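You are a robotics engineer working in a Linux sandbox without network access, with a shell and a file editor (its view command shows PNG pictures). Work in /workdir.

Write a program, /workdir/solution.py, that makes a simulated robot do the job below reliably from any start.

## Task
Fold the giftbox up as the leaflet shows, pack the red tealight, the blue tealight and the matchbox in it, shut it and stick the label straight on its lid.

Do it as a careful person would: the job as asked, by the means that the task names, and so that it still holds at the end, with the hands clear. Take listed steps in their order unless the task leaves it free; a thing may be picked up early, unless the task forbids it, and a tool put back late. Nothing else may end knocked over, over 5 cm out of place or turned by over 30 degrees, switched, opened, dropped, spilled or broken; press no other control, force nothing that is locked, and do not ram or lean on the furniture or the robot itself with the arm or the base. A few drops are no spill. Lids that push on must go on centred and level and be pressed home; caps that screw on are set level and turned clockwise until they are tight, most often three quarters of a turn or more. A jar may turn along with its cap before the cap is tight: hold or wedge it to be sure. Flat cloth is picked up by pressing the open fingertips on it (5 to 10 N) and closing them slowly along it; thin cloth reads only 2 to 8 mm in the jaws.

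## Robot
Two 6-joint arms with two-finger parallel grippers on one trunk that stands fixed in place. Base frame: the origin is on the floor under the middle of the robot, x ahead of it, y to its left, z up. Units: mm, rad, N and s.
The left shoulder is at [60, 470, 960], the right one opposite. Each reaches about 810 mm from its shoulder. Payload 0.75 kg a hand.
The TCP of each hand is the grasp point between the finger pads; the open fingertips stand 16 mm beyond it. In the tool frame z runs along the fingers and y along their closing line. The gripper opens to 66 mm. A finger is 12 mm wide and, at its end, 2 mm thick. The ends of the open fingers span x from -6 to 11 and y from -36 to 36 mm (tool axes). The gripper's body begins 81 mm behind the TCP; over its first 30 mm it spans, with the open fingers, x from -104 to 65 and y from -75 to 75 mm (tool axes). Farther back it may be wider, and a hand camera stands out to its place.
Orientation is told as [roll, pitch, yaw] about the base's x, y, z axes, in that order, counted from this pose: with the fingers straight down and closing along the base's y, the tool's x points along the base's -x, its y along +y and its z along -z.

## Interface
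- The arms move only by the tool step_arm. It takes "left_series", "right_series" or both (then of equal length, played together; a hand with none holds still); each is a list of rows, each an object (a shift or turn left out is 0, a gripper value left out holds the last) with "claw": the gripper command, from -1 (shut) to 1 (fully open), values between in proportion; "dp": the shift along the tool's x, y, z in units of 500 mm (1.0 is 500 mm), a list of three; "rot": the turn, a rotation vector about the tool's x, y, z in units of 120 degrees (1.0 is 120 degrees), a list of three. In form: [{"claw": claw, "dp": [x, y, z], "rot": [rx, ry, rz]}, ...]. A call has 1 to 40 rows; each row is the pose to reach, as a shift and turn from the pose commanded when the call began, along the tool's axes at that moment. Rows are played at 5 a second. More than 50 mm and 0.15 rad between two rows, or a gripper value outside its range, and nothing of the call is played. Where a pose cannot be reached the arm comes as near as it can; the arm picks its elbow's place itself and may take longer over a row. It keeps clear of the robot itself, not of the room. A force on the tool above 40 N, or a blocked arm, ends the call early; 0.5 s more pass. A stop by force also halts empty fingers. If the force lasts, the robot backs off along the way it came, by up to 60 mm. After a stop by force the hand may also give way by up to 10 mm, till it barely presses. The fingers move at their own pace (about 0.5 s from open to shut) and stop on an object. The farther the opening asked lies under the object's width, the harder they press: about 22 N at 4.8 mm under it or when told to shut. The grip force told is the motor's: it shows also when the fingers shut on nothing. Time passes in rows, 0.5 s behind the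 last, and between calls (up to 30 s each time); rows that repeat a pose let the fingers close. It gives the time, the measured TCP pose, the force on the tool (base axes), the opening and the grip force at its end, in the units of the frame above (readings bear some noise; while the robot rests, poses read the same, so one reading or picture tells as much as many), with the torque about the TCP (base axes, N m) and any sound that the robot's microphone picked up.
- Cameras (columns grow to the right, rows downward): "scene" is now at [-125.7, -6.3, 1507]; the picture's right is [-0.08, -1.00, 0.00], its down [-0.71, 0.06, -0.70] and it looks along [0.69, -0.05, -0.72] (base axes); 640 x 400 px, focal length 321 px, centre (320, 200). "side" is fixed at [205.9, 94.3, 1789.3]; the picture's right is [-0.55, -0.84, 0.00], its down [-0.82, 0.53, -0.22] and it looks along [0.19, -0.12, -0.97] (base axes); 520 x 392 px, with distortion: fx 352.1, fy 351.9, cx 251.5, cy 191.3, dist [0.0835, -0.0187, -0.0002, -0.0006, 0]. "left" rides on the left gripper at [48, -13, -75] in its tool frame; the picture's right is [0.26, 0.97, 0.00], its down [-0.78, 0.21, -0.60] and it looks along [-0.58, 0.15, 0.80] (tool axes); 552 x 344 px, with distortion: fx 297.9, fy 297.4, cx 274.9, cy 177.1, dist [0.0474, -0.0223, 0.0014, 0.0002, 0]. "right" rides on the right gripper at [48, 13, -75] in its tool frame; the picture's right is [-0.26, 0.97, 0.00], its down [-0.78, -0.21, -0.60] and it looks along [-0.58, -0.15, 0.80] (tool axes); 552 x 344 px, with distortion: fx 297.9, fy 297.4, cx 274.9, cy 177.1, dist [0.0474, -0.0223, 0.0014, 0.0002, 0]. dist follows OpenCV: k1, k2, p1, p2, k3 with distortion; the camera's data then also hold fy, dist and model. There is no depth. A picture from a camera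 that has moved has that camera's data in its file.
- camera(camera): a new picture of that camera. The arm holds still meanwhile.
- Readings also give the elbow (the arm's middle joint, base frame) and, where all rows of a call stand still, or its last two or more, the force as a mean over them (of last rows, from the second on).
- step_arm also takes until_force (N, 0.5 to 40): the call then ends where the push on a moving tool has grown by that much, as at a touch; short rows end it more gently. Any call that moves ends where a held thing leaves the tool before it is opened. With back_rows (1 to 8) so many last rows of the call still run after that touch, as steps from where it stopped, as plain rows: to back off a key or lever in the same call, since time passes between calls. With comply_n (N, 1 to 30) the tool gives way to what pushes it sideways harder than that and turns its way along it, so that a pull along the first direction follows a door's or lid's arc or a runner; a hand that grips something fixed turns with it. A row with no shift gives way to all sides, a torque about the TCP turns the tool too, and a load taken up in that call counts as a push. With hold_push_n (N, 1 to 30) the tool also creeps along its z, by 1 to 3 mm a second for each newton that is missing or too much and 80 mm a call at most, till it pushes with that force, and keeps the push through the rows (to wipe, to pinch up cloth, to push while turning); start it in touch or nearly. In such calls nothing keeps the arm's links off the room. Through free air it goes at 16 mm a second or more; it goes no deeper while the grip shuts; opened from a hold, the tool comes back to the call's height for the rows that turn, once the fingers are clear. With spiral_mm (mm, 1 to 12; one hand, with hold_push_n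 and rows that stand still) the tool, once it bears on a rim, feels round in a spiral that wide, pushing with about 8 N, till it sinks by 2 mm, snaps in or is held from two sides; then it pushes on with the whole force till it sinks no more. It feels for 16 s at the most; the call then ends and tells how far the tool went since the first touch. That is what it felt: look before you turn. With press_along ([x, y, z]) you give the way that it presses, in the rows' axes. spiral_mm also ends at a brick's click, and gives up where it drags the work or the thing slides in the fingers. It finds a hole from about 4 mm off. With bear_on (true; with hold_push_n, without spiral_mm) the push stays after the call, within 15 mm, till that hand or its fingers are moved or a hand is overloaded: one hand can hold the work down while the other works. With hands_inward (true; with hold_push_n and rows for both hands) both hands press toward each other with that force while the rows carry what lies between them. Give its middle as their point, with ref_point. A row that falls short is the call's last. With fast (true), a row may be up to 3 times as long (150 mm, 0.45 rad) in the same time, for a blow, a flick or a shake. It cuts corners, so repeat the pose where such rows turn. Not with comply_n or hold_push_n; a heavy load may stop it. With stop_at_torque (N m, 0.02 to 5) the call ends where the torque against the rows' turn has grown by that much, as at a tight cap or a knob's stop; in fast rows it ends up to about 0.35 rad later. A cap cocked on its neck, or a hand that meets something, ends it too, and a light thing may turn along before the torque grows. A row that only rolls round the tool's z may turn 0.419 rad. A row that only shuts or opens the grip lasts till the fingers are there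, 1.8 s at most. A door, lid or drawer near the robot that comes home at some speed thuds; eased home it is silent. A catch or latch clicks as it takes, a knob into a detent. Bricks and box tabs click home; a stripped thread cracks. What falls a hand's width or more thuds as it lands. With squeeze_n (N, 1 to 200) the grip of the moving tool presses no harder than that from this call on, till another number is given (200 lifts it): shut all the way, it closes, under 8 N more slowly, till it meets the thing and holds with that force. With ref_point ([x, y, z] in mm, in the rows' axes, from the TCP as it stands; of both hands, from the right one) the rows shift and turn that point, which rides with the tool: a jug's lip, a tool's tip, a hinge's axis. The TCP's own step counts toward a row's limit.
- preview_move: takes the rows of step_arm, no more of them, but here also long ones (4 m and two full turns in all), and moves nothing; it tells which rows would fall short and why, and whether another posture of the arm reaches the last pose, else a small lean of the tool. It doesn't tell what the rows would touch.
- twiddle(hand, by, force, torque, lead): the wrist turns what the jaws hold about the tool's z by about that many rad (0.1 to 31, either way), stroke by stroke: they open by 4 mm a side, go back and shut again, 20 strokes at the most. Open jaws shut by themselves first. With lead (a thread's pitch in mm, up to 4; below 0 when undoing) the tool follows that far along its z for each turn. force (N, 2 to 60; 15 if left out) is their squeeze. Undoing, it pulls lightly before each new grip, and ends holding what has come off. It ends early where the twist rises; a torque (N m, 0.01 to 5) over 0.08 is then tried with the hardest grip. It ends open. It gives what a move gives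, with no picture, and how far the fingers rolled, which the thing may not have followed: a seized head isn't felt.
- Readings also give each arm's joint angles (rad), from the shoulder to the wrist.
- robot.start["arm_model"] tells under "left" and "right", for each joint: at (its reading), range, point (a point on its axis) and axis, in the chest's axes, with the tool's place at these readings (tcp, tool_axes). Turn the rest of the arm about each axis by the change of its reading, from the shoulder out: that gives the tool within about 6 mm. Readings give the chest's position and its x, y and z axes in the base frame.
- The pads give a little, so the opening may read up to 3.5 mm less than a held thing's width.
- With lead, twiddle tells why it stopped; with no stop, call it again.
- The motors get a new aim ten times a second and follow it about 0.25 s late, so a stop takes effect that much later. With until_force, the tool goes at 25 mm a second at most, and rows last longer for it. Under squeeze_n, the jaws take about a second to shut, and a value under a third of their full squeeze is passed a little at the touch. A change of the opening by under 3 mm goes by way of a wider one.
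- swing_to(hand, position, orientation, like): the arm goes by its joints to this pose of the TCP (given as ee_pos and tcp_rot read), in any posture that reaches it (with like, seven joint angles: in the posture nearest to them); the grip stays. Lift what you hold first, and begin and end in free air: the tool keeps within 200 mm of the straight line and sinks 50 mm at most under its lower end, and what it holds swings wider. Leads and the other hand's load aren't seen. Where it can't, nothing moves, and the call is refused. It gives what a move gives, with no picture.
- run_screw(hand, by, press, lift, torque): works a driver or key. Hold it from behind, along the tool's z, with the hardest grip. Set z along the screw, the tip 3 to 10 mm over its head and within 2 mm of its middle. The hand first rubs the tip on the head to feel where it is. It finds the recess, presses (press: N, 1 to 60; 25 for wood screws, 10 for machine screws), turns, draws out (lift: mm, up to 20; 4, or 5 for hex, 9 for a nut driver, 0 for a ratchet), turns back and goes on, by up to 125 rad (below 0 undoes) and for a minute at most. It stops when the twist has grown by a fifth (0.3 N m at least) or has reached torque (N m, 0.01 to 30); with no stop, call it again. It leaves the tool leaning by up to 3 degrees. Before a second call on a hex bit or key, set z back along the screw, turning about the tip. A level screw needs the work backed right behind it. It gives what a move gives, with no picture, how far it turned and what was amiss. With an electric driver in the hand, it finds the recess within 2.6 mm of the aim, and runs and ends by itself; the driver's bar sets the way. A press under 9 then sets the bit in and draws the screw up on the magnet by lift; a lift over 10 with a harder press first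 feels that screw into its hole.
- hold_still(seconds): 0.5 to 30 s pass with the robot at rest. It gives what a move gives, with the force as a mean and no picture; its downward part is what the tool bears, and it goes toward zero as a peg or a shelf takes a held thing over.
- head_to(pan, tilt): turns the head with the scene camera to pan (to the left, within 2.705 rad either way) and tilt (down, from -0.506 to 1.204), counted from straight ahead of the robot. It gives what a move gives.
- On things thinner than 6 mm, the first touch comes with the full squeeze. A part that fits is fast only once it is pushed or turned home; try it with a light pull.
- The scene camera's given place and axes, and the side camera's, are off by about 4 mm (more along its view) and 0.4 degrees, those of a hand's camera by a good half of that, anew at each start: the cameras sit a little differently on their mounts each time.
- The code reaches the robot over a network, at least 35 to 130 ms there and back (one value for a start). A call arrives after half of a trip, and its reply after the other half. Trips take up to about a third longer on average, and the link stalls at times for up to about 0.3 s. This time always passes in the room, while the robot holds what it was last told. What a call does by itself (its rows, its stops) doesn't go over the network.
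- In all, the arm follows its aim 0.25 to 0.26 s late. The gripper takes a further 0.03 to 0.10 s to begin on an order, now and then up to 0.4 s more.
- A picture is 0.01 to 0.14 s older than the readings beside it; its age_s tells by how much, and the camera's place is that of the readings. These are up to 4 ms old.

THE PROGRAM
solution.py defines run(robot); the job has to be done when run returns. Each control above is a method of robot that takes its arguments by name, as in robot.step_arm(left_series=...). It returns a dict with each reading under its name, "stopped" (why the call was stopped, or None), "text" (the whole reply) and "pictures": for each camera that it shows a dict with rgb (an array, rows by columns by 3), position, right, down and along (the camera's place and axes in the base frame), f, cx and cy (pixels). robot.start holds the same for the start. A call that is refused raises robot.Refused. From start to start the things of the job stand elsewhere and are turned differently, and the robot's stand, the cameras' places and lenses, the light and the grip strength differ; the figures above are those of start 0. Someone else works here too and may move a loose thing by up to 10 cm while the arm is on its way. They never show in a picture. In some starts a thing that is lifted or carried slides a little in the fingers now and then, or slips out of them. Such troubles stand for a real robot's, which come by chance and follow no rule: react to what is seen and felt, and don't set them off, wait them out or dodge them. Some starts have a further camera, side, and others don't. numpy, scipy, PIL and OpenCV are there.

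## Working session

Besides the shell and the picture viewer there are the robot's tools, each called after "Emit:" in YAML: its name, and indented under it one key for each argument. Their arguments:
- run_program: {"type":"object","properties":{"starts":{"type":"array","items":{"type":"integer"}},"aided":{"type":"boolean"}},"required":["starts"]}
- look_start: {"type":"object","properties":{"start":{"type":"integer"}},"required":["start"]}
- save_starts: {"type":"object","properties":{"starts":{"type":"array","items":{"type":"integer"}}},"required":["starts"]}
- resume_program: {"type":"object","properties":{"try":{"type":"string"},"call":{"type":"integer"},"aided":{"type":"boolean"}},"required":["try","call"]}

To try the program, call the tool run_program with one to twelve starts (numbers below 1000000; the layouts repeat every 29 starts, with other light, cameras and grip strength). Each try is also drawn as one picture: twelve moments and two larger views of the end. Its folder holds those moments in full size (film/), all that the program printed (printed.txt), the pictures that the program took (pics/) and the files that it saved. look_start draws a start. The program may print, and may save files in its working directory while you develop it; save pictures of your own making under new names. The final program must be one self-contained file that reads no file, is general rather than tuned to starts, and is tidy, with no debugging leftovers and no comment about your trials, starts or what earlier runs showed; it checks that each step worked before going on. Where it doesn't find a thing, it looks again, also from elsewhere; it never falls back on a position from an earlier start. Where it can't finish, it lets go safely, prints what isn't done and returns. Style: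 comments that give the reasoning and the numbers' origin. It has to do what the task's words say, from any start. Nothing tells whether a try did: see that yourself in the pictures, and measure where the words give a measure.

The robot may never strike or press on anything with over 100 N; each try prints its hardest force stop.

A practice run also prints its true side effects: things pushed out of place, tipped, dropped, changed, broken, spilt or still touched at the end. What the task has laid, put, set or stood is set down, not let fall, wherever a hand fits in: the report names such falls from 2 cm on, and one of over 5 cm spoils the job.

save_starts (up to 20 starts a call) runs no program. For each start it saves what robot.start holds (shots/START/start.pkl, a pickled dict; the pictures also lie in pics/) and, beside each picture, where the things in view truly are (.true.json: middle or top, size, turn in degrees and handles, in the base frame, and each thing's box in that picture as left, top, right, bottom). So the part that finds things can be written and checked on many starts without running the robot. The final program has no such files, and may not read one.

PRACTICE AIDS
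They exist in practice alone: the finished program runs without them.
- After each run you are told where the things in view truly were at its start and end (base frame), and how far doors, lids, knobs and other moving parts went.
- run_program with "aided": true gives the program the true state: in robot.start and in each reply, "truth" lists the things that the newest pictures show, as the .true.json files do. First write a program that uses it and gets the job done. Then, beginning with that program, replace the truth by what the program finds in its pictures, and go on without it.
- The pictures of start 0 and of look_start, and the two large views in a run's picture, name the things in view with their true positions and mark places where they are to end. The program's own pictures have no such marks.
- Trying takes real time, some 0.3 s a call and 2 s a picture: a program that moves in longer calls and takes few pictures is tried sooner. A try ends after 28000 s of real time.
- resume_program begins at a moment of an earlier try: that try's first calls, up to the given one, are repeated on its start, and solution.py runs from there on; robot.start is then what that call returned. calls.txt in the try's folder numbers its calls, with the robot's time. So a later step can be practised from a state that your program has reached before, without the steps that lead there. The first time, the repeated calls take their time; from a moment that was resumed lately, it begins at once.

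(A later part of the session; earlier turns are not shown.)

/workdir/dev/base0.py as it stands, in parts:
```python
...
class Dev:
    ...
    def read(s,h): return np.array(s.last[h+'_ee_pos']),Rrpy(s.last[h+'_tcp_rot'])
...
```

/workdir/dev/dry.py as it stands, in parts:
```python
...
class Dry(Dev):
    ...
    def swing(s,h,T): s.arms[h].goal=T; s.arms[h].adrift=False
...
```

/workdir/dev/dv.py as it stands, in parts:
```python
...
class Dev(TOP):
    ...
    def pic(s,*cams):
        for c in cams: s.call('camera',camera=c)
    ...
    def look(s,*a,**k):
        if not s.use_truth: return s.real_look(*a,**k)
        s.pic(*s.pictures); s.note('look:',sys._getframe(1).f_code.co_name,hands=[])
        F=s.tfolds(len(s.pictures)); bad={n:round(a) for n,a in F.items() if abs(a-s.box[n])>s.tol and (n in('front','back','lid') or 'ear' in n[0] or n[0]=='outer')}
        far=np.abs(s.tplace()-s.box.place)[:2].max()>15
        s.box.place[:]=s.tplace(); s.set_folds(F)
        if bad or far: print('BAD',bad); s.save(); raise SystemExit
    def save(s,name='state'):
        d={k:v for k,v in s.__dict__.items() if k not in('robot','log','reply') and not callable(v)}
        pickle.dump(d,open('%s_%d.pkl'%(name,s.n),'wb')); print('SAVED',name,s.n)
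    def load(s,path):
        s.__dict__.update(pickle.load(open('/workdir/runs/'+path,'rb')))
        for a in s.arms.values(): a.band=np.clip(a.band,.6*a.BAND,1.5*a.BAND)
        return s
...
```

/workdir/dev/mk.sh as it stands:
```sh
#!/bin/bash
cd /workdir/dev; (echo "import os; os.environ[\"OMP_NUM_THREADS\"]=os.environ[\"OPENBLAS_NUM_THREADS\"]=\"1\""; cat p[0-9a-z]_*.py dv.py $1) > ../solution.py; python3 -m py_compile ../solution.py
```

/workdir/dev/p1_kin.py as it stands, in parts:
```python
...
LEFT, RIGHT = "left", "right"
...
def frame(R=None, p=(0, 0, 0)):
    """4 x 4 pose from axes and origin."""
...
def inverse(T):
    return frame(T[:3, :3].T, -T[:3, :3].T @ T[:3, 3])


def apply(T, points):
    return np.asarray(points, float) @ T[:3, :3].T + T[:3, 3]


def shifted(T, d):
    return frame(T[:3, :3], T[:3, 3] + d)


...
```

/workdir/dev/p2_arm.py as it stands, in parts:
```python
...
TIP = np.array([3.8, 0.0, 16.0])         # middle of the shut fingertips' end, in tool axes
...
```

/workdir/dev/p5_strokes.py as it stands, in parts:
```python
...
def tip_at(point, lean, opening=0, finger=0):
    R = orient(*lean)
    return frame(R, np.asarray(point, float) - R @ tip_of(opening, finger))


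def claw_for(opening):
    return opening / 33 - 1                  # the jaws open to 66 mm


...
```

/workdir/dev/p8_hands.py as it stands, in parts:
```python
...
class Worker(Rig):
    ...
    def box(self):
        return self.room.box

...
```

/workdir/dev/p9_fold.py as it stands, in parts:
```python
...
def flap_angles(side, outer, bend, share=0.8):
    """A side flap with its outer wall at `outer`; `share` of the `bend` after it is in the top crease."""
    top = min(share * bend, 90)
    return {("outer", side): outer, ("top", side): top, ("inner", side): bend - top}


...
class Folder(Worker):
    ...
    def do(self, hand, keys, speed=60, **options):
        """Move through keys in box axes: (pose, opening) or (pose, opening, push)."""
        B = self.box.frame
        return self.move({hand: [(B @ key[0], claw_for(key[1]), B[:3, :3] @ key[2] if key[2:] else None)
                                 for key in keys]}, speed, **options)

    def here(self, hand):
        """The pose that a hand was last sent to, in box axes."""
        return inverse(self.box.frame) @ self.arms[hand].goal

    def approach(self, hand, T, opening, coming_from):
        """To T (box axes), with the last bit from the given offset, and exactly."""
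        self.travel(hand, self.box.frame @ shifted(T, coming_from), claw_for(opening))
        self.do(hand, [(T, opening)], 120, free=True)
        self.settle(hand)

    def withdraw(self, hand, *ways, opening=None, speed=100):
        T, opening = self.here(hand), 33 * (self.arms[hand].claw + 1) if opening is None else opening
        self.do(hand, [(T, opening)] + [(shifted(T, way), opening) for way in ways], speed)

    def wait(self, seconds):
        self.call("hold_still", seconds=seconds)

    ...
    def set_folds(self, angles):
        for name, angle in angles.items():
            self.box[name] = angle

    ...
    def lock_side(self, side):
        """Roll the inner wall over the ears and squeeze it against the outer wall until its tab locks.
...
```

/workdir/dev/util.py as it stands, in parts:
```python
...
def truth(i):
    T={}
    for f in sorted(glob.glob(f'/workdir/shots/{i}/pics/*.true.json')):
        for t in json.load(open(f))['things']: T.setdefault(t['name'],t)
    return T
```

```bash
cd /workdir; cut -c1-230 runs/051_start13/printed.txt; grep -il "click" runs/*/printed.txt
```

```text
255 pin t537 r[74.7  8.2  5.4] e[-0.3  0.2  1.4] F[ 5 -4 20] o0.0/24  | b 82, box [396  39 749] -90 t0, f 84
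SAVED state 255
257 cage t542 l[-181.2   -0.1   24.3] e[-1.6 -0.1 -0.3] F[0 0 2] o2.8/0  | Lbear 88, Lin 51, Lout 4.0, Lwall top 3.8, box [397  39 749] -90 t0, f 84
258 raise 20 t543 l[-168.6   -0.    43.1] e[-0.2 -1.7 -2.5] F[-2 -1 -4] o3.0/2  | Lbear 88, Lin 54, Lout 21, Lwall top 5.3, box [397  39 749] -90 t0
259 raise 40 t545 l[-155.1    1.2   59.1] e[-0.8 -2.7 -2.9] F[-1 -1 -4] o3.0/1  | Lbear 88, Lin 45, Lout 41, Lwall top 3.9, box [397  39 749] -90 t0
260 raise 60 t546 l[-136.2    2.8   73.1] e[-0.5 -0.9 -0.3] F[-4 -3  0] o3.0/1  | Lbear 88, Lin 33, Lout 64, Lwall top 0.9, box [397  39 749] -90 t0
261 raise 75 t548 l[-122.1    3.4   76.8] e[-1.7 -0.2 -1.2] F[-5 -3  0] o3.2/1  | Lbear 88, Lin 29, Lout 76, box [397  39 749] -90 t0
262 raise 86 t548 l[-110.1    3.6   77.9] e[-1.3  0.1 -1.1] F[-5 -2  2] o3.3/2  | Lbear 89, Lin 24, Lout 87, Lwall top -1.1, box [397  39 749] -90 t0
264 back t559 l[-142.3    3.8   72.2] e[-1.1 -0.  -1.4] F[ 3  3 -2] o3.2/1  | Lbear 88, Lin 28, Lout 61, Lwall top -1.8, box [397  39 749] -90 t0
265 off t561 l[-156.6    2.7  108.4] e[ 0.7 -1.2 -1.2] F[ 0  1 -3] o20.2/0  | Lin 35, Lwall top -0.4, b 82, box [397  40 749] -90 t0, f 84
SAVED state 265
270 hover t572 l[-193.1   -2.7   61.1] e[ 1.1 -0.1  0.4] F[ 1 -1 -2] o56.3/0  | Lin 35, Lout 50, Lwall top -0.4, b 82, box [397  40 749] -90 t0, f 84
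271 push 0.3 t573 l[-159.7   -2.6   67.1] e[ 1.7  0.1 -1.2] F[-3 -2  1] o56.0/0  | Lbear 88, Lin 44, Lout 63, Lwall top 1.7, box [397  40 749] -90 t0
272 push 0.6 t574 l[-134.5   -3.5   64.1] e[ 1.7 -0.9 -0.3] F[-2 -2  2] o56.0/0  | Lbear 88, Lin 51, Lout 79, Lwall top 3.3, box [397  40 749] -90 t0
273 push 0.8 t575 l[-120.2   -3.3   54.9] e[ 1.3 -0.6  0.2] F[-3 -2  2] o56.1/0  | Lbear 89, Lin 63, Lout 87, Lwall top 6.1, box [397  40 749] -90 t0
274 push 1.0 t576 l[-114.    -3.3   43.9] e[ 2.5 -0.7  0.9] F[-3 -2  2] o56.1/0  | Lbear 89, Lin 79, Lout 90, Lwall top 10, box [397  40 749] -90 t0
      close {'strain': (8, 0)}
275 close t577 l[-106.1   -1.    45.6] e[-2.  -1.6 -3. ] F[-4 -4  2] o30.7/1  | Lbear 97, Lin 86, Lout 91, Lwall top 8.3, box [397  40 749] -90 t0
SAVED state 275
276 down 105 t578 l[-105.4    1.8   43.5] e[-1.   0.7  0.8] F[-5 -3  4] o30.3/1  | Lbear 101, Lin 91, Lout 92, Lwall top 10, box [397  40 749] -90 t0
277 down 120 t580 l[-106.1    4.3   37.3] e[-0.9  2.4 -0.1] F[-4 -4  2] o27.9/1  | Lbear 102, Lin 108, Lout 92, Lwall top 8.8, box [398  40 749] -90 t0
278 down 135 t582 l[-107.9    4.6   32.6] e[-1.6  2.   0.7] F[-3 -3  2] o23.0/2  | Lbear 96, Lin 126, Lout 91, Lwall top 7.9, box [398  40 749] -90 t0
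279 down 150 t585 l[-109.9    4.8   26.8] e[-2.2  1.4  0.5] F[-2 -1  2] o20.5/1  | Lbear 89, Lin 134, Lout 90, Lwall top 14, box [398  40 749] -90 t0
   STOP 280 stopped in row 5 (left hand): the held thing left the tool; the commanded pose is now the measured one
280 down 165 t587 l[-110.1    4.8   21.8] e[0. 0. 0.] F[ 2  2 -1] o17.0/3  | Lbear 90, Lin 136, Lout 90, Lwall top 20, box [398  40 749] -90 t0
   STOP 281 stopped in row 3 (left hand): the held thing left the tool; the commanded pose is now the measured one
281 down 173 t588 l[-112.3    5.9   21.1] e[0. 0. 0.] F[2 0 1] o14.8/0  | Lbear 90, Lin 131, Lout 90, Lwall top 34, box [399  40 749] -90 t0, f 84
   STOP 282 stopped in row 3 (left hand): the held thing left the tool; the commanded pose is now the measured one
282 down 180 t589 l[-114.     5.7   17.2] e[0. 0. 0.] F[2 1 0] o8.2/2  | Lbear 90, Lin 126, Lout 90, Lwall top 50, box [400  40 749] -90 t0, f 84
      close {'floor': (9, 0)}
283 squeeze t593 l[-114.8    5.5   17.2] e[-0.8 -0.2  0. ] F[1 1 0] o5.0/29  | Lbear 90, Lin 127, Lout 90, Lwall top 53, box [401  40 749] -90 t0, f 84
SAVED state 284
285 open t594 l[-113.8    5.8   17.3] e[0.2 0.1 0.1] F[ 2  1 -1] o20.4/0  | Lfear 89, Lin 122, Lout 90, Lwall top 42, box [401  41 749] -90 t0, f 84
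287 up t596 l[-114.6  -20.1   88.7] e[-0.5 -0.7  1.5] F[ 3  3 -2] o20.4/0  | Lfear 89, Lin 77, Lout 52, Lwall top 27, box [398  46 749] -89 t0
SAVED state 287
```

```bash
cd /workdir; cut -c1-200 runs/045_start13/printed.txt | tail -14; grep -h "TEXT" runs/*/printed.txt | sed 's/TEXT [0-9]* //' | cut -c1-60 | sort | uniq -c | sort -rn | head -8; python3 - <<'EOF'
import pickle,sys
exec(open('/workdir/dev/lib.py').read())
import glob
for f in sorted(glob.glob('/workdir/runs/045_start13/state_*.pkl'))+['/workdir/runs/074_start13/state_261.pkl']:
    try: d=pickle.load(open(f,'rb'))
    except Exception as e: print(f,e); continue
    h=d.get('heard',''); print(f,[l for l in h.split('\n') if 'sound' in l or 'click' in l or 'heard' in l])
EOF
```

```text
238 held t510 r[113.9   2.7  14.2] e[ 0.1 -1.7  0.5] F[-3  0  0] o5.4/33  | Rfear 89, Rin 97, Rout 89, Rwall top 83
239 open t512 r[117.    5.9  14.9] e[4.  1.6 1.2] F[0 0 0] o14.3/0  | Rfear 89, Rin 96, Rout 89, Rwall top 83
240 low t514 r[116.3   6.6  17.8] e[2.5 2.2 7.4] F[ 4 -2  1] o16.0/0  | Rfear 89, Rin 96, Rout 89, Rwall top 83
241 push t515 r[114.8   7.4  17.9] e[-0.5  3.   7.5] F[0 0 1] o12.8/0  | Rfear 89, Rin 96, Rout 89, Rwall top 83
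242 push t516 r[114.9   6.9  17.5] e[-1.4  2.6  7.2] F[-2  2  0] o10.5/0  | Rfear 89, Rin 96, Rout 89, Rwall top 83
243 push t518 r[120.6   2.6  11.9] e[ 2.3 -1.8  1.6] F[-4  2  0] o10.5/1  | Rfear 89, Rin 95, Rout 89, Rwall top 85
244 sq t519 r[120.    2.7  12.7] e[ 4.1 -1.7  2.6] F[ 6 -3  1] o5.5/33  | Rfear 90, Rin 96, Rout 90, Rwall top 85
245 open t521 r[114.1   5.5  17.2] e[2.1 1.1 5.5] F[-6  3 -3] o20.2/0  | Rfear 89, Rin 95, Rout 89, Rwall top 84
     23    left hand out of reach, approached as far as the arm can:
      4    right hand out of reach, approached as far as the arm can
/workdir/runs/074_start13/state_261.pkl []
```

```bash
cd /workdir/dev; cat > f2.py <<'EOF'
def run(robot):
    g=Dev(robot).load('073_start13/state_245.pkl'); g.box['outer',1]=41; g.tol=99
    class Stop(Exception): pass
    note=g.note
    def hook(*w,**k):
        note(*w,**k)
        if w[0]=='squeezed': raise Stop
    g.note=hook
    try: g.lock_side(1)
    except Stop: pass
    g.save(); print(g.reply['text']); print([k for k in g.reply])
    for k in('Rin','Rwall top','Rtop','Rout','giftbox','inside top'):
        if k in g.truth: print(g.truth[k])
    T=g.here(RIGHT)
    for dz,f in((1,5),(2,10),(3,15),(3,22)):
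        g.do(RIGHT,[(shifted(T,[0,0,-dz]),0,[0,0,-f])]*3); g.shown={}; g.note('press',dz,f,[round(g.truth[k]['now'],1) for k in('Rout','Rtop','Rin')])
    g.do(RIGHT,[(T,0)]+[(T,20)]*4); g.withdraw(RIGHT,[0,-25,70]); g.pic('scene','right'); g.note('up')
    print([l for l in g.heard.split('\n') if 'ound' in l or 'lick' in l])
EOF
./mk.sh f2.py
```

```text
(no output)
```

Emit:
resume_program:
  try: "073_start13"
  call: 245
  aided: true

```text
start 13: the program crashed; ended at 528 s after 10 calls; force stops 0; side effects: giftbox is still touched; giftbox right side is still touched; giftbox right inner is still touched; picture: runs/075_start13/film.png
truly, at the start (base frame, mm): giftbox middle [386.0, -19.0, 749.0], turned -90.0 degrees; red tealight middle [321.0, 325.0, 759.0], turned -3.0 degrees; giftbox inside top [390.0, -19.0, 750.0], turned -90.0 degrees; blue tealight middle [585.0, 296.0, 759.0], turned 100.0 degrees; matchbox middle [468.0, 309.0, 756.0], turned -104.0 degrees; label middle [441.0, -324.0, 823.0], turned -90.0 degrees; giftbox front wall middle [317.0, -19.0, 749.0], turned to 0.0 degrees (shut 90.0, open 0.0); giftbox right front ear middle [319.0, -152.0, 749.0], turned to -0.0 degrees (shut 90.0, open 0.0); giftbox right outer wall middle [387.0, -159.0, 749.0], turned to 0.0 degrees (shut 90.0, open 0.0); giftbox left inner wall middle [386.0, 171.0, 749.0], turned to -0.0 degrees (shut 90.0, open 0.0); giftbox right wall top middle [387.0, -185.0, 749.0], turned to -0.0 degrees (shut 90.0, open 0.0); giftbox left wall top middle [386.0, 146.0, 749.0], turned to -0.0 degrees (shut 90.0, open 0.0); giftbox right inner wall middle [387.0, -210.0, 749.0], turned to -0.0 degrees (shut 90.0, open 0.0); giftbox left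 outer wall middle [386.0, 120.0, 749.0], turned to 0.0 degrees (shut 90.0, open 0.0); giftbox back wall middle [456.0, -19.0, 749.0], turned to -0.0 degrees (shut 90.0, open 0.0); giftbox right back ear middle [454.0, -152.0, 749.0], turned to 0.0 degrees (shut 90.0, open 0.0)
truly, at the end (base frame, mm): giftbox middle [387.0, 45.0, 749.0], turned -89.0 degrees; red tealight middle [322.0, 325.0, 759.0], turned -3.0 degrees; giftbox inside top [391.0, 45.0, 750.0], turned -89.0 degrees; blue tealight middle [586.0, 296.0, 759.0], turned 100.0 degrees; matchbox middle [469.0, 309.0, 756.0], turned -104.0 degrees; label middle [442.0, -324.0, 823.0], turned -90.0 degrees; giftbox right inner wall middle [389.0, -66.0, 775.0], turned to 108.9 degrees (shut 90.0, open 0.0); giftbox right outer wall middle [390.0, -71.0, 773.0], turned to 90.4 degrees (shut 90.0, open 0.0); giftbox right wall top middle [389.0, -68.0, 797.0], turned to 71.4 degrees (shut 90.0, open 0.0); giftbox right front ear middle [360.0, -69.0, 773.0], turned to 89.8 degrees (shut 90.0, open 0.0); giftbox right back ear middle [420.0, -68.0, 774.0], turned to 89.8 degrees (shut 90.0, open 0.0); giftbox left front ear middle [355.0, 160.0, 773.0], turned to 82.8 degrees (shut 90.0, open 0.0); giftbox left back ear middle [416.0, 163.0, 773.0], turned to 78.0 degrees (shut 90.0, open 0.0); giftbox left outer wall middle [384.0, 184.0, 750.0], turned to 3.2 degrees (shut 90.0, open 0.0); giftbox front wall middle [338.0, 44.0, 772.0], turned to 82.7 degrees (shut 90.0, open 0.0); giftbox back wall middle [437.0, 46.0, 772.0], turned to 80.7 degrees (shut 90.0, open 0.0)
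truly, parts that move: giftbox front wall turns from 90 (shut) to 0 (open) degrees: 0 at the start, 0 to 83.6 on the way, 82.7 at the end; giftbox right front ear turns from 90 (shut) to 0 (open) degrees: -0 at the start, -0 to 93.5 on the way, 89.8 at the end; giftbox right outer wall turns from 90 (shut) to 0 (open) degrees: 0 at the start, 0 to 90.9 on the way, 90.4 at the end; giftbox left inner wall turns from 90 (shut) to 0 (open) degrees: -0 at the start, -0 to -0 on the way, -0 at the end; giftbox right wall top turns from 90 (shut) to 0 (open) degrees: -0 at the start, -0 to 78.8 on the way, 71.4 at the end; giftbox left wall top turns from 90 (shut) to 0 (open) degrees: -0 at the start, -0 to 31.6 on the way, 31.6 at the end; giftbox right inner wall turns from 90 (shut) to 0 (open) degrees: -0 at the start, -0 to 108.9 on the way, 108.9 at the end; giftbox left outer wall turns from 90 (shut) to 0 (open) degrees: 0 at the start, 0 to 3.2 on the way, 3.2 at the end
left_opening: 0.1
left_grasp_force: 22.9
left_joint angles: [0.93, 0.632, 0.0, 1.731, -0.459, 0.639, -1.766]
left_elbow: [194.6, 288.6, 1164.7]
right_ee_pos: [380.2, -66.7, 781.7]
right_tcp_rot: [0.019, 0.244, -3.115]
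right_contact_force: [-1.3, -2.7, 11.2]
right_mean force: [-1.44, -2.62, 11.83]
right_torque: [-0.14, 0.18, -0.03]
right_opening: 5.5
right_grasp_force: 33.1
right_joint angles: [0.981, 0.717, 0.0, 1.463, -0.281, 0.853, -2.011]
right_elbow: [194.6, -270.7, 1148.8]
right joints allow a turn about the tool's z of: [5.061, -1.047]
chest position: [-0.5, -0.0, 960.1]
chest axes: [[1.0, 0.0, 0.0005], [0.0, 1.0, 0.0001], [-0.0005, -0.0001, 1.0]]
head pan, tilt: [0.0, 0.881]
['stopped', 'text', 'time_s', 'left_ee_pos', 'left_tcp_rot', 'left_contact_force', 'left_mean force', 'left_torque', 'left_opening', 'left_grasp_force', 'left_joint angles', 'left_elbow', 'right_ee_pos', 'right_tcp_rot', 'right_contact_force', 'right_mean force', 'right_torque', 'right_opening', 'right_grasp_force', 'right_joint angles', 'right_elbow', "right joints allow a turn about the tool's z of", 'chest position', 'chest axes', 'head pan, tilt', 'truth', 'pictures']
{'name': 'giftbox right inner wall', 'centre': [389.0, -66.0, 775.0], 'handles': [[389.0, -66.0, 759.0]], 'moves': 'turns', 'axis': [-1.0, -0.02, 0.0], 'pivot': [389.0, -66.0, 797.0], 'now': 108.8, 'shut_open': [90.0, 0.0], 'n': 254}
{'name': 'giftbox right wall top', 'centre': [389.0, -68.0, 797.0], 'moves': 'turns', 'axis': [-1.0, -0.02, 0.0], 'pivot': [389.0, -70.0, 796.0], 'now': 71.5, 'shut_open': [90.0, 0.0], 'n': 254}
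{'name': 'giftbox right outer wall', 'centre': [389.0, -71.0, 773.0], 'moves': 'turns', 'axis': [-1.0, -0.02, 0.0], 'pivot': [390.0, -71.0, 749.0], 'now': 90.4, 'shut_open': [90.0, 0.0], 'n': 254}
{'name': 'giftbox', 'centre': [387.0, 45.0, 749.0], 'size': [231.0, 92.0, 2.0], 'yaw': -89.0, 'tilt': 0, 'foot_top_z': [748.0, 750.0], 'n': 254}
Traceback (most recent call last):
  File "solution.py", line 1436, in run
    g.do(RIGHT,[(shifted(T,[0,0,-dz]),0,[0,0,-f])]*3); g.shown={}; g.note('press',dz,f,[round(g.truth[k]['now'],1) for k in('Rout','Rtop','Rin')])
                                                                                              ~~~~~~~^^^
KeyError: 'Rtop'
```

```bash
cd /workdir/dev; cat > f2.py <<'EOF'
def run(robot):
    g=Dev(robot).load('075_start13/state_254.pkl'); T=g.here(RIGHT)
    def st(*w): print(*w,apply(inverse(g.box.frame)@g.arms[RIGHT].pose,TIP),np.round(g.arms[RIGHT].force),g.arms[RIGHT].opening,[round(g.truth[k]['now'],1) for k in('Rout','Rwall top','Rin')])
    for dz,f in((1,5),(2,10),(3,15),(3,22)):
        g.do(RIGHT,[(shifted(T,[0,0,-dz]),0,[0,0,-f])]*3); st('press',dz,f)
    for o in(4,5.5,8,12,20): g.do(RIGHT,[(T,o)]*4); st('open',o)
    g.withdraw(RIGHT,[0,-25,70]); g.pic('scene','right'); g.note('up')
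    print([l for l in g.heard.split('\n') if 'ound' in l or 'lick' in l])
EOF
./mk.sh f2.py; ls ../runs/075_start13/*.pkl
```

```text
../runs/075_start13/state_254.pkl
```

Emit:
resume_program:
  try: "075_start13"
  call: 254
  aided: true

```text
start 13: the program ran to its end; ended at 541 s after 12 calls; force stops 0; side effects: giftbox is still touched; picture: runs/076_start13/film.png
truly, at the start (base frame, mm): giftbox middle [386.0, -19.0, 749.0], turned -90.0 degrees; red tealight middle [321.0, 325.0, 759.0], turned -3.0 degrees; giftbox inside top [390.0, -19.0, 750.0], turned -90.0 degrees; blue tealight middle [585.0, 296.0, 759.0], turned 100.0 degrees; matchbox middle [468.0, 309.0, 756.0], turned -104.0 degrees; label middle [441.0, -324.0, 823.0], turned -90.0 degrees; giftbox front wall middle [317.0, -19.0, 749.0], turned to 0.0 degrees (shut 90.0, open 0.0); giftbox right front ear middle [319.0, -152.0, 749.0], turned to -0.0 degrees (shut 90.0, open 0.0); giftbox right outer wall middle [387.0, -159.0, 749.0], turned to 0.0 degrees (shut 90.0, open 0.0); giftbox left inner wall middle [386.0, 171.0, 749.0], turned to -0.0 degrees (shut 90.0, open 0.0); giftbox right wall top middle [387.0, -185.0, 749.0], turned to -0.0 degrees (shut 90.0, open 0.0); giftbox left wall top middle [386.0, 146.0, 749.0], turned to -0.0 degrees (shut 90.0, open 0.0); giftbox right inner wall middle [387.0, -210.0, 749.0], turned to -0.0 degrees (shut 90.0, open 0.0); giftbox left outer wall middle [386.0, 120.0, 749.0], turned to 0.0 degrees (shut 90.0, open 0.0); giftbox back wall middle [456.0, -19.0, 749.0], turned to -0.0 degrees (shut 90.0, open 0.0); giftbox right back ear middle [454.0, -152.0, 749.0], turned to 0.0 degrees (shut 90.0,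 open 0.0)
truly, at the end (base frame, mm): giftbox middle [387.0, 45.0, 749.0], turned -89.0 degrees; red tealight middle [322.0, 325.0, 759.0], turned -3.0 degrees; giftbox inside top [391.0, 45.0, 750.0], turned -89.0 degrees; blue tealight middle [586.0, 296.0, 759.0], turned 100.0 degrees; matchbox middle [469.0, 309.0, 756.0], turned -104.0 degrees; label middle [442.0, -324.0, 823.0], turned -90.0 degrees; giftbox left front ear middle [355.0, 160.0, 773.0], turned to 82.8 degrees (shut 90.0, open 0.0); giftbox left back ear middle [416.0, 163.0, 773.0], turned to 78.0 degrees (shut 90.0, open 0.0); giftbox right inner wall middle [390.0, -78.0, 798.0], turned to 64.0 degrees (shut 90.0, open 0.0); giftbox left outer wall middle [384.0, 185.0, 750.0], turned to 3.2 degrees (shut 90.0, open 0.0); giftbox right front ear middle [360.0, -71.0, 773.0], turned to 84.7 degrees (shut 90.0, open 0.0); giftbox right wall top middle [390.0, -100.0, 788.0], turned to 44.6 degrees (shut 90.0, open 0.0); giftbox right outer wall middle [390.0, -85.0, 768.0], turned to 51.5 degrees (shut 90.0, open 0.0); giftbox front wall middle [338.0, 44.0, 772.0], turned to 82.7 degrees (shut 90.0, open 0.0); giftbox back wall middle [437.0, 46.0, 772.0], turned to 81.1 degrees (shut 90.0, open 0.0); giftbox left wall top middle [384.0, 210.0, 753.0], turned to 31.6 degrees (shut 90.0, open 0.0)
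truly, parts that move: giftbox front wall turns from 90 (shut) to 0 (open) degrees: 0 at the start, 0 to 83.6 on the way, 82.7 at the end; giftbox right front ear turns from 90 (shut) to 0 (open) degrees: -0 at the start, -0 to 93.5 on the way, 84.7 at the end; giftbox right outer wall turns from 90 (shut) to 0 (open) degrees: 0 at the start, 0 to 90.9 on the way, 51.5 at the end; giftbox left inner wall turns from 90 (shut) to 0 (open) degrees: -0 at the start, -0 to -0 on the way, -0 at the end; giftbox right wall top turns from 90 (shut) to 0 (open) degrees: -0 at the start, -0 to 78.8 on the way, 44.6 at the end; giftbox left wall top turns from 90 (shut) to 0 (open) degrees: -0 at the start, -0 to 31.6 on the way, 31.6 at the end; giftbox right inner wall turns from 90 (shut) to 0 (open) degrees: -0 at the start, -0 to 108.9 on the way, 64 at the end; giftbox left outer wall turns from 90 (shut) to 0 (open) degrees: 0 at the start, 0 to 3.2 on the way, 3.2 at the end
press 1 5 [114.2  -2.4  19.4] [-1. -3. 17.] 5.3 [90.4, 71.4, 108.9]
press 2 10 [114.1  -2.3  19.4] [-5. -8. 18.] 5.3 [90.4, 71.5, 108.8]
press 3 15 [114.   -2.2  19.3] [ -7. -11.  22.] 5.3 [90.4, 71.5, 108.8]
press 3 22 [113.9  -2.1  19.3] [ -6. -10.  27.] 5.3 [90.4, 71.5, 108.8]
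open 4 [113.7  -2.1  16.4] [-4. -6.  6.] 5.6 [90.3, 77.5, 102.9]
open 5.5 [114.   -4.3  13.6] [1. 0. 3.] 6.0 [89.6, 76.1, 104.3]
open 8 [113.8  -4.8  13.8] [-3. -5.  1.] 8.3 [89.5, 73.3, 105.2]
open 12 [112.3  -3.9  13.8] [-3. -5.  2.] 12.6 [89.2, 71.4, 102.0]
open 20 [113.6  -5.2  12.4] [ 4.  5. -2.] 20.6 [89.1, 69.3, 100.3]
266 up t541 r e[ 0.2  2.  -1.1] F[-6  3 -2] o20.5  | Rfear 85, Rin 64, Rout 52, Rtop 45
[]
```

```bash
cd /workdir/dev; cat > f2.py <<'EOF'
def run(robot):
    g=Dev(robot).load('075_start13/state_254.pkl'); T=g.here(RIGHT); print(apply(T,TIP))
    def st(*w): print(*w,apply(inverse(g.box.frame)@g.arms[RIGHT].pose,TIP),np.round(g.arms[RIGHT].force),g.arms[RIGHT].opening,g.reply['right_grasp_force'],[round(g.truth[k]['now'],1) for k in('Rout','Rwall top','Rin','b','f')])
    Z=lambda z:shifted(T,[0,0,z-apply(T,TIP)[2]])
    for o in(3.5,2.5):
        g.do(RIGHT,[(g.here(RIGHT),10)]*3+[(Z(30),10)]+[(Z(30),o)]*10); st('high',o)
        for z in(23,16,9): g.do(RIGHT,[(Z(z),o,[0,0,-8])],15); st(' slide',z)
        g.do(RIGHT,[(Z(9),0)]*8); st(' squeeze')
        g.do(RIGHT,[(Z(9),20)]*5); st(' open')
        if g.truth['Rwall top']['now']>80: break
    g.withdraw(RIGHT,[0,-25,70]); g.pic('scene','right'); g.note('up')
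    print([l for l in g.heard.split('\n') if 'ound' in l or 'lick' in l])
EOF
./mk.sh f2.py
```

```text
(no output)
```

Emit:
resume_program:
  try: "075_start13"
  call: 254
  aided: true

```text
start 13: the program ran to its end; ended at 553 s after 15 calls; force stops 0; side effects: giftbox is still touched; picture: runs/077_start13/film.png
truly, at the start (base frame, mm): giftbox middle [386.0, -19.0, 749.0], turned -90.0 degrees; red tealight middle [321.0, 325.0, 759.0], turned -3.0 degrees; giftbox inside top [390.0, -19.0, 750.0], turned -90.0 degrees; blue tealight middle [585.0, 296.0, 759.0], turned 100.0 degrees; matchbox middle [468.0, 309.0, 756.0], turned -104.0 degrees; label middle [441.0, -324.0, 823.0], turned -90.0 degrees; giftbox front wall middle [317.0, -19.0, 749.0], turned to 0.0 degrees (shut 90.0, open 0.0); giftbox right front ear middle [319.0, -152.0, 749.0], turned to -0.0 degrees (shut 90.0, open 0.0); giftbox right outer wall middle [387.0, -159.0, 749.0], turned to 0.0 degrees (shut 90.0, open 0.0); giftbox left inner wall middle [386.0, 171.0, 749.0], turned to -0.0 degrees (shut 90.0, open 0.0); giftbox right wall top middle [387.0, -185.0, 749.0], turned to -0.0 degrees (shut 90.0, open 0.0); giftbox left wall top middle [386.0, 146.0, 749.0], turned to -0.0 degrees (shut 90.0, open 0.0); giftbox right inner wall middle [387.0, -210.0, 749.0], turned to -0.0 degrees (shut 90.0, open 0.0); giftbox left outer wall middle [386.0, 120.0, 749.0], turned to 0.0 degrees (shut 90.0, open 0.0); giftbox back wall middle [456.0, -19.0, 749.0], turned to -0.0 degrees (shut 90.0, open 0.0); giftbox right back ear middle [454.0, -152.0, 749.0], turned to 0.0 degrees (shut 90.0, open 0.0)
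truly, at the end (base frame, mm): giftbox middle [388.0, 46.0, 749.0], turned -89.0 degrees; red tealight middle [322.0, 325.0, 759.0], turned -3.0 degrees; giftbox inside top [392.0, 46.0, 750.0], turned -89.0 degrees; blue tealight middle [586.0, 297.0, 759.0], turned 100.0 degrees; matchbox middle [469.0, 309.0, 756.0], turned -104.0 degrees; label middle [442.0, -324.0, 823.0], turned -90.0 degrees; giftbox left front ear middle [356.0, 161.0, 773.0], turned to 82.8 degrees (shut 90.0, open 0.0); giftbox left back ear middle [416.0, 164.0, 773.0], turned to 78.0 degrees (shut 90.0, open 0.0); giftbox right wall top middle [390.0, -68.0, 797.0], turned to 75.8 degrees (shut 90.0, open 0.0); giftbox right front ear middle [360.0, -69.0, 773.0], turned to 89.3 degrees (shut 90.0, open 0.0); giftbox left outer wall middle [385.0, 185.0, 750.0], turned to 3.3 degrees (shut 90.0, open 0.0); giftbox right inner wall middle [390.0, -65.0, 774.0], turned to 103.2 degrees (shut 90.0, open 0.0); giftbox right outer wall middle [390.0, -70.0, 773.0], turned to 89.5 degrees (shut 90.0, open 0.0); giftbox front wall middle [339.0, 45.0, 772.0], turned to 82.6 degrees (shut 90.0, open 0.0); giftbox back wall middle [437.0, 47.0, 772.0], turned to 81.3 degrees (shut 90.0, open 0.0); giftbox left wall top middle [384.0, 210.0, 753.0], turned to 31.6 degrees (shut 90.0, open 0.0)
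truly, parts that move: giftbox front wall turns from 90 (shut) to 0 (open) degrees: 0 at the start, 0 to 82.7 on the way, 82.6 at the end; giftbox right front ear turns from 90 (shut) to 0 (open) degrees: -0 at the start, -0 to 90.1 on the way, 89.3 at the end; giftbox right outer wall turns from 90 (shut) to 0 (open) degrees: 0 at the start, 0 to 90.5 on the way, 89.5 at the end; giftbox left inner wall turns from 90 (shut) to 0 (open) degrees: -0 at the start, -0 to -0 on the way, -0 at the end; giftbox right wall top turns from 90 (shut) to 0 (open) degrees: -0 at the start, -0 to 80.3 on the way, 75.8 at the end; giftbox left wall top turns from 90 (shut) to 0 (open) degrees: -0 at the start, -0 to 31.6 on the way, 31.6 at the end; giftbox right inner wall turns from 90 (shut) to 0 (open) degrees: -0 at the start, -0 to 113 on the way, 103.2 at the end; giftbox left outer wall turns from 90 (shut) to 0 (open) degrees: 0 at the start, 0 to 3.3 on the way, 3.3 at the end
[113.8  -5.4  13.1]
high 3.5 [114.4  -5.4  24.9] [ 3.  3. -6.] 5.6 14.7 [89.7, 70.9, 109.4, 80.8, 82.7]
 slide 23 [114.   -5.6  21.8] [-4. -5. 10.] 5.6 14.3 [90.3, 70.7, 109.5, 80.8, 82.7]
 slide 16 [113.8  -5.3  21.5] [-4. -3. 19.] 5.9 15.1 [90.5, 71.7, 108.6, 80.8, 82.7]
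 slide 9 [113.7  -4.5  19.1] [-8. -7. 24.] 6.0 16.9 [90.5, 77.4, 103.1, 80.9, 82.7]
 squeeze [113.6  -4.2  18.9] [-6. -7. 19.] 5.2 32.8 [90.4, 77.8, 102.7, 81.0, 82.7]
 open [114.3  -5.    8. ] [-0.  0.  2.] 20.2 0.5 [89.2, 69.9, 101.6, 81.0, 82.7]
high 2.5 [113.9  -5.9  30.5] [-1. -2. -5.] 5.4 20.2 [90.4, 67.3, 112.9, 81.0, 82.6]
 slide 23 [113.6  -5.7  29.5] [-5. -3. 22.] 5.5 20.5 [90.5, 67.1, 113.0, 81.0, 82.6]
 slide 16 [113.4  -5.3  29. ] [-10.  -8.  26.] 5.5 20.2 [90.5, 71.3, 108.9, 81.0, 82.6]
 slide 9 [113.1  -4.3  27.3] [-11. -11.  30.] 5.6 21.6 [90.5, 79.9, 100.5, 81.0, 82.6]
 squeeze [113.   -3.9  27. ] [-11. -13.  26.] 5.4 33.3 [90.5, 80.3, 100.2, 81.1, 82.6]
 open [113.7  -3.8  27. ] [ 0. -0.  0.] 20.4 0.1 [89.5, 75.8, 103.2, 81.3, 82.6]
269 up t553 r e[ 0.5  2.6 -0.8] F[-5  5 -2] o20.4  | Rin 103, Rtop 76
[]
```

```bash
cd /workdir/dev; cat > f2.py <<'EOF'
def run(robot):
    g=Dev(robot).load('075_start13/state_254.pkl'); T=g.here(RIGHT)
    def st(*w): print(*w,apply(inverse(g.box.frame)@g.arms[RIGHT].pose,TIP),np.round(g.arms[RIGHT].force),g.arms[RIGHT].opening,[round(g.truth[k]['now'],1) for k in('Rout','Rwall top','Rin','b','f')])
    g.arms[RIGHT].claw=claw_for(20); g.swing(RIGHT,g.box.frame@shifted(T,[0,-20,80])); g.arms[LEFT].adrift=False
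    g.set_folds(flap_angles(1,90,180)); g.look()
    P=tip_at((113,-5,49),(0,-15,90))
    g.approach(RIGHT,shifted(P,[0,0,8]),0,[0,0,10])
    for f in(0,5,10,15,22):
        g.do(RIGHT,[(shifted(P,[0,0,2]),0,[0,0,-f])]*3,20); st('press',f)
    g.wait(5); st('held')
    g.withdraw(RIGHT,[0,0,30]); g.pic('right'); st('up')
    print([l for l in g.heard.split('\n') if 'ound' in l or 'lick' in l], [k for k in g.reply if 'left' not in k and 'right' not in k])
EOF
./mk.sh f2.py; tail -2 ../runs/077_start13/calls.txt
```

```text
268 552.9 s camera
269 553.0 s camera
```

Emit:
resume_program:
  try: "077_start13"
  call: 269
  aided: true

```text
start 13: the program ran to its end; ended at 572 s after 14 calls; force stops 0; side effects: giftbox is still touched; picture: runs/078_start13/film.png
truly, at the start (base frame, mm): giftbox middle [386.0, -19.0, 749.0], turned -90.0 degrees; red tealight middle [321.0, 325.0, 759.0], turned -3.0 degrees; giftbox inside top [390.0, -19.0, 750.0], turned -90.0 degrees; blue tealight middle [585.0, 296.0, 759.0], turned 100.0 degrees; matchbox middle [468.0, 309.0, 756.0], turned -104.0 degrees; label middle [441.0, -324.0, 823.0], turned -90.0 degrees; giftbox front wall middle [317.0, -19.0, 749.0], turned to 0.0 degrees (shut 90.0, open 0.0); giftbox right front ear middle [319.0, -152.0, 749.0], turned to -0.0 degrees (shut 90.0, open 0.0); giftbox right outer wall middle [387.0, -159.0, 749.0], turned to 0.0 degrees (shut 90.0, open 0.0); giftbox left inner wall middle [386.0, 171.0, 749.0], turned to -0.0 degrees (shut 90.0, open 0.0); giftbox right wall top middle [387.0, -185.0, 749.0], turned to -0.0 degrees (shut 90.0, open 0.0); giftbox left wall top middle [386.0, 146.0, 749.0], turned to -0.0 degrees (shut 90.0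, open 0.0); giftbox right inner wall middle [387.0, -210.0, 749.0], turned to -0.0 degrees (shut 90.0, open 0.0); giftbox left outer wall middle [386.0, 120.0, 749.0], turned to 0.0 degrees (shut 90.0, open 0.0); giftbox back wall middle [456.0, -19.0, 749.0], turned to -0.0 degrees (shut 90.0, open 0.0); giftbox right back ear middle [454.0, -152.0, 749.0], turned to 0.0 degrees (shut 90.0, open 0.0)
truly, at the end (base frame, mm): giftbox middle [388.0, 46.0, 749.0], turned -89.0 degrees; red tealight middle [322.0, 325.0, 759.0], turned -3.0 degrees; giftbox inside top [392.0, 46.0, 750.0], turned -89.0 degrees; blue tealight middle [586.0, 297.0, 759.0], turned 100.0 degrees; matchbox middle [469.0, 309.0, 756.0], turned -104.0 degrees; label middle [442.0, -324.0, 823.0], turned -90.0 degrees; giftbox right wall top middle [390.0, -68.0, 796.0], turned to 84.7 degrees (shut 90.0, open 0.0); giftbox left front ear middle [356.0, 161.0, 773.0], turned to 82.8 degrees (shut 90.0, open 0.0); giftbox left back ear middle [415.0, 164.0, 773.0], turned to 78.0 degrees (shut 90.0, open 0.0); giftbox right lid wing middle [448.0, -78.0, 842.0], turned to 1.3 degrees (shut 90.0, open 0.0); giftbox left outer wall middle [385.0, 185.0, 750.0], turned to 3.3 degrees (shut 90.0, open 0.0); giftbox right inner wall middle [390.0, -65.0, 774.0], turned to 94.4 degrees (shut 90.0, open 0.0); giftbox right outer wall middle [390.0, -70.0, 773.0], turned to 89.3 degrees (shut 90.0, open 0.0); giftbox right front ear middle [360.0, -69.0, 773.0], turned to 89.3 degrees (shut 90.0, open 0.0); giftbox right back ear middle [419.0, -67.0, 773.0], turned to 89.3 degrees (shut 90.0, open 0.0); giftbox front wall middle [339.0, 45.0, 772.0], turned to 82.7 degrees (shut 90.0, open 0.0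)
truly, parts that move: giftbox front wall turns from 90 (shut) to 0 (open) degrees: 0 at the start, 0 to 82.7 on the way, 82.7 at the end; giftbox right front ear turns from 90 (shut) to 0 (open) degrees: -0 at the start, -0 to 90.1 on the way, 89.3 at the end; giftbox right outer wall turns from 90 (shut) to 0 (open) degrees: 0 at the start, 0 to 90.5 on the way, 89.3 at the end; giftbox left inner wall turns from 90 (shut) to 0 (open) degrees: -0 at the start, -0 to -0 on the way, -0 at the end; giftbox right wall top turns from 90 (shut) to 0 (open) degrees: -0 at the start, -0 to 88.1 on the way, 84.7 at the end; giftbox left wall top turns from 90 (shut) to 0 (open) degrees: -0 at the start, -0 to 31.6 on the way, 31.6 at the end; giftbox right inner wall turns from 90 (shut) to 0 (open) degrees: -0 at the start, -0 to 113 on the way, 94.4 at the end; giftbox left outer wall turns from 90 (shut) to 0 (open) degrees: 0 at the start, 0 to 3.3 on the way, 3.3 at the end
258 look: run t554 r e[ 3.6 -4.6 -4.4] F[ 0  0 -3] o20.5  | Rin 103, Rtop 76
press 0 [113.3  -4.2  51.3] [-0. -0.  3.] 0.0 [89.5, 75.8, 103.2, 81.3, 82.6]
press 5 [113.1  -4.1  51.1] [1. 1. 4.] 0.0 [89.7, 77.4, 101.6, 81.3, 82.6]
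press 10 [113.1  -4.1  50.9] [1. 1. 5.] 0.0 [89.6, 78.3, 100.7, 81.3, 82.6]
press 15 [113.2  -4.3  51.1] [3. 3. 6.] 0.0 [89.7, 81.0, 98.1, 81.4, 82.6]
press 22 [113.3  -4.4  50.9] [-1. -4.  9.] 0.0 [89.5, 83.7, 95.4, 81.7, 82.6]
held [113.2  -4.4  50.2] [-1. -4.  9.] 0.0 [89.5, 88.1, 91.0, 82.5, 82.6]
up [112.3  -3.2  81.3] [-2. -2. -3.] 0.0 [89.3, 84.7, 94.3, 82.6, 82.7]
[] ['stopped', 'text', 'time_s', 'chest position', 'chest axes', 'head pan, tilt', 'truth', 'pictures']
```

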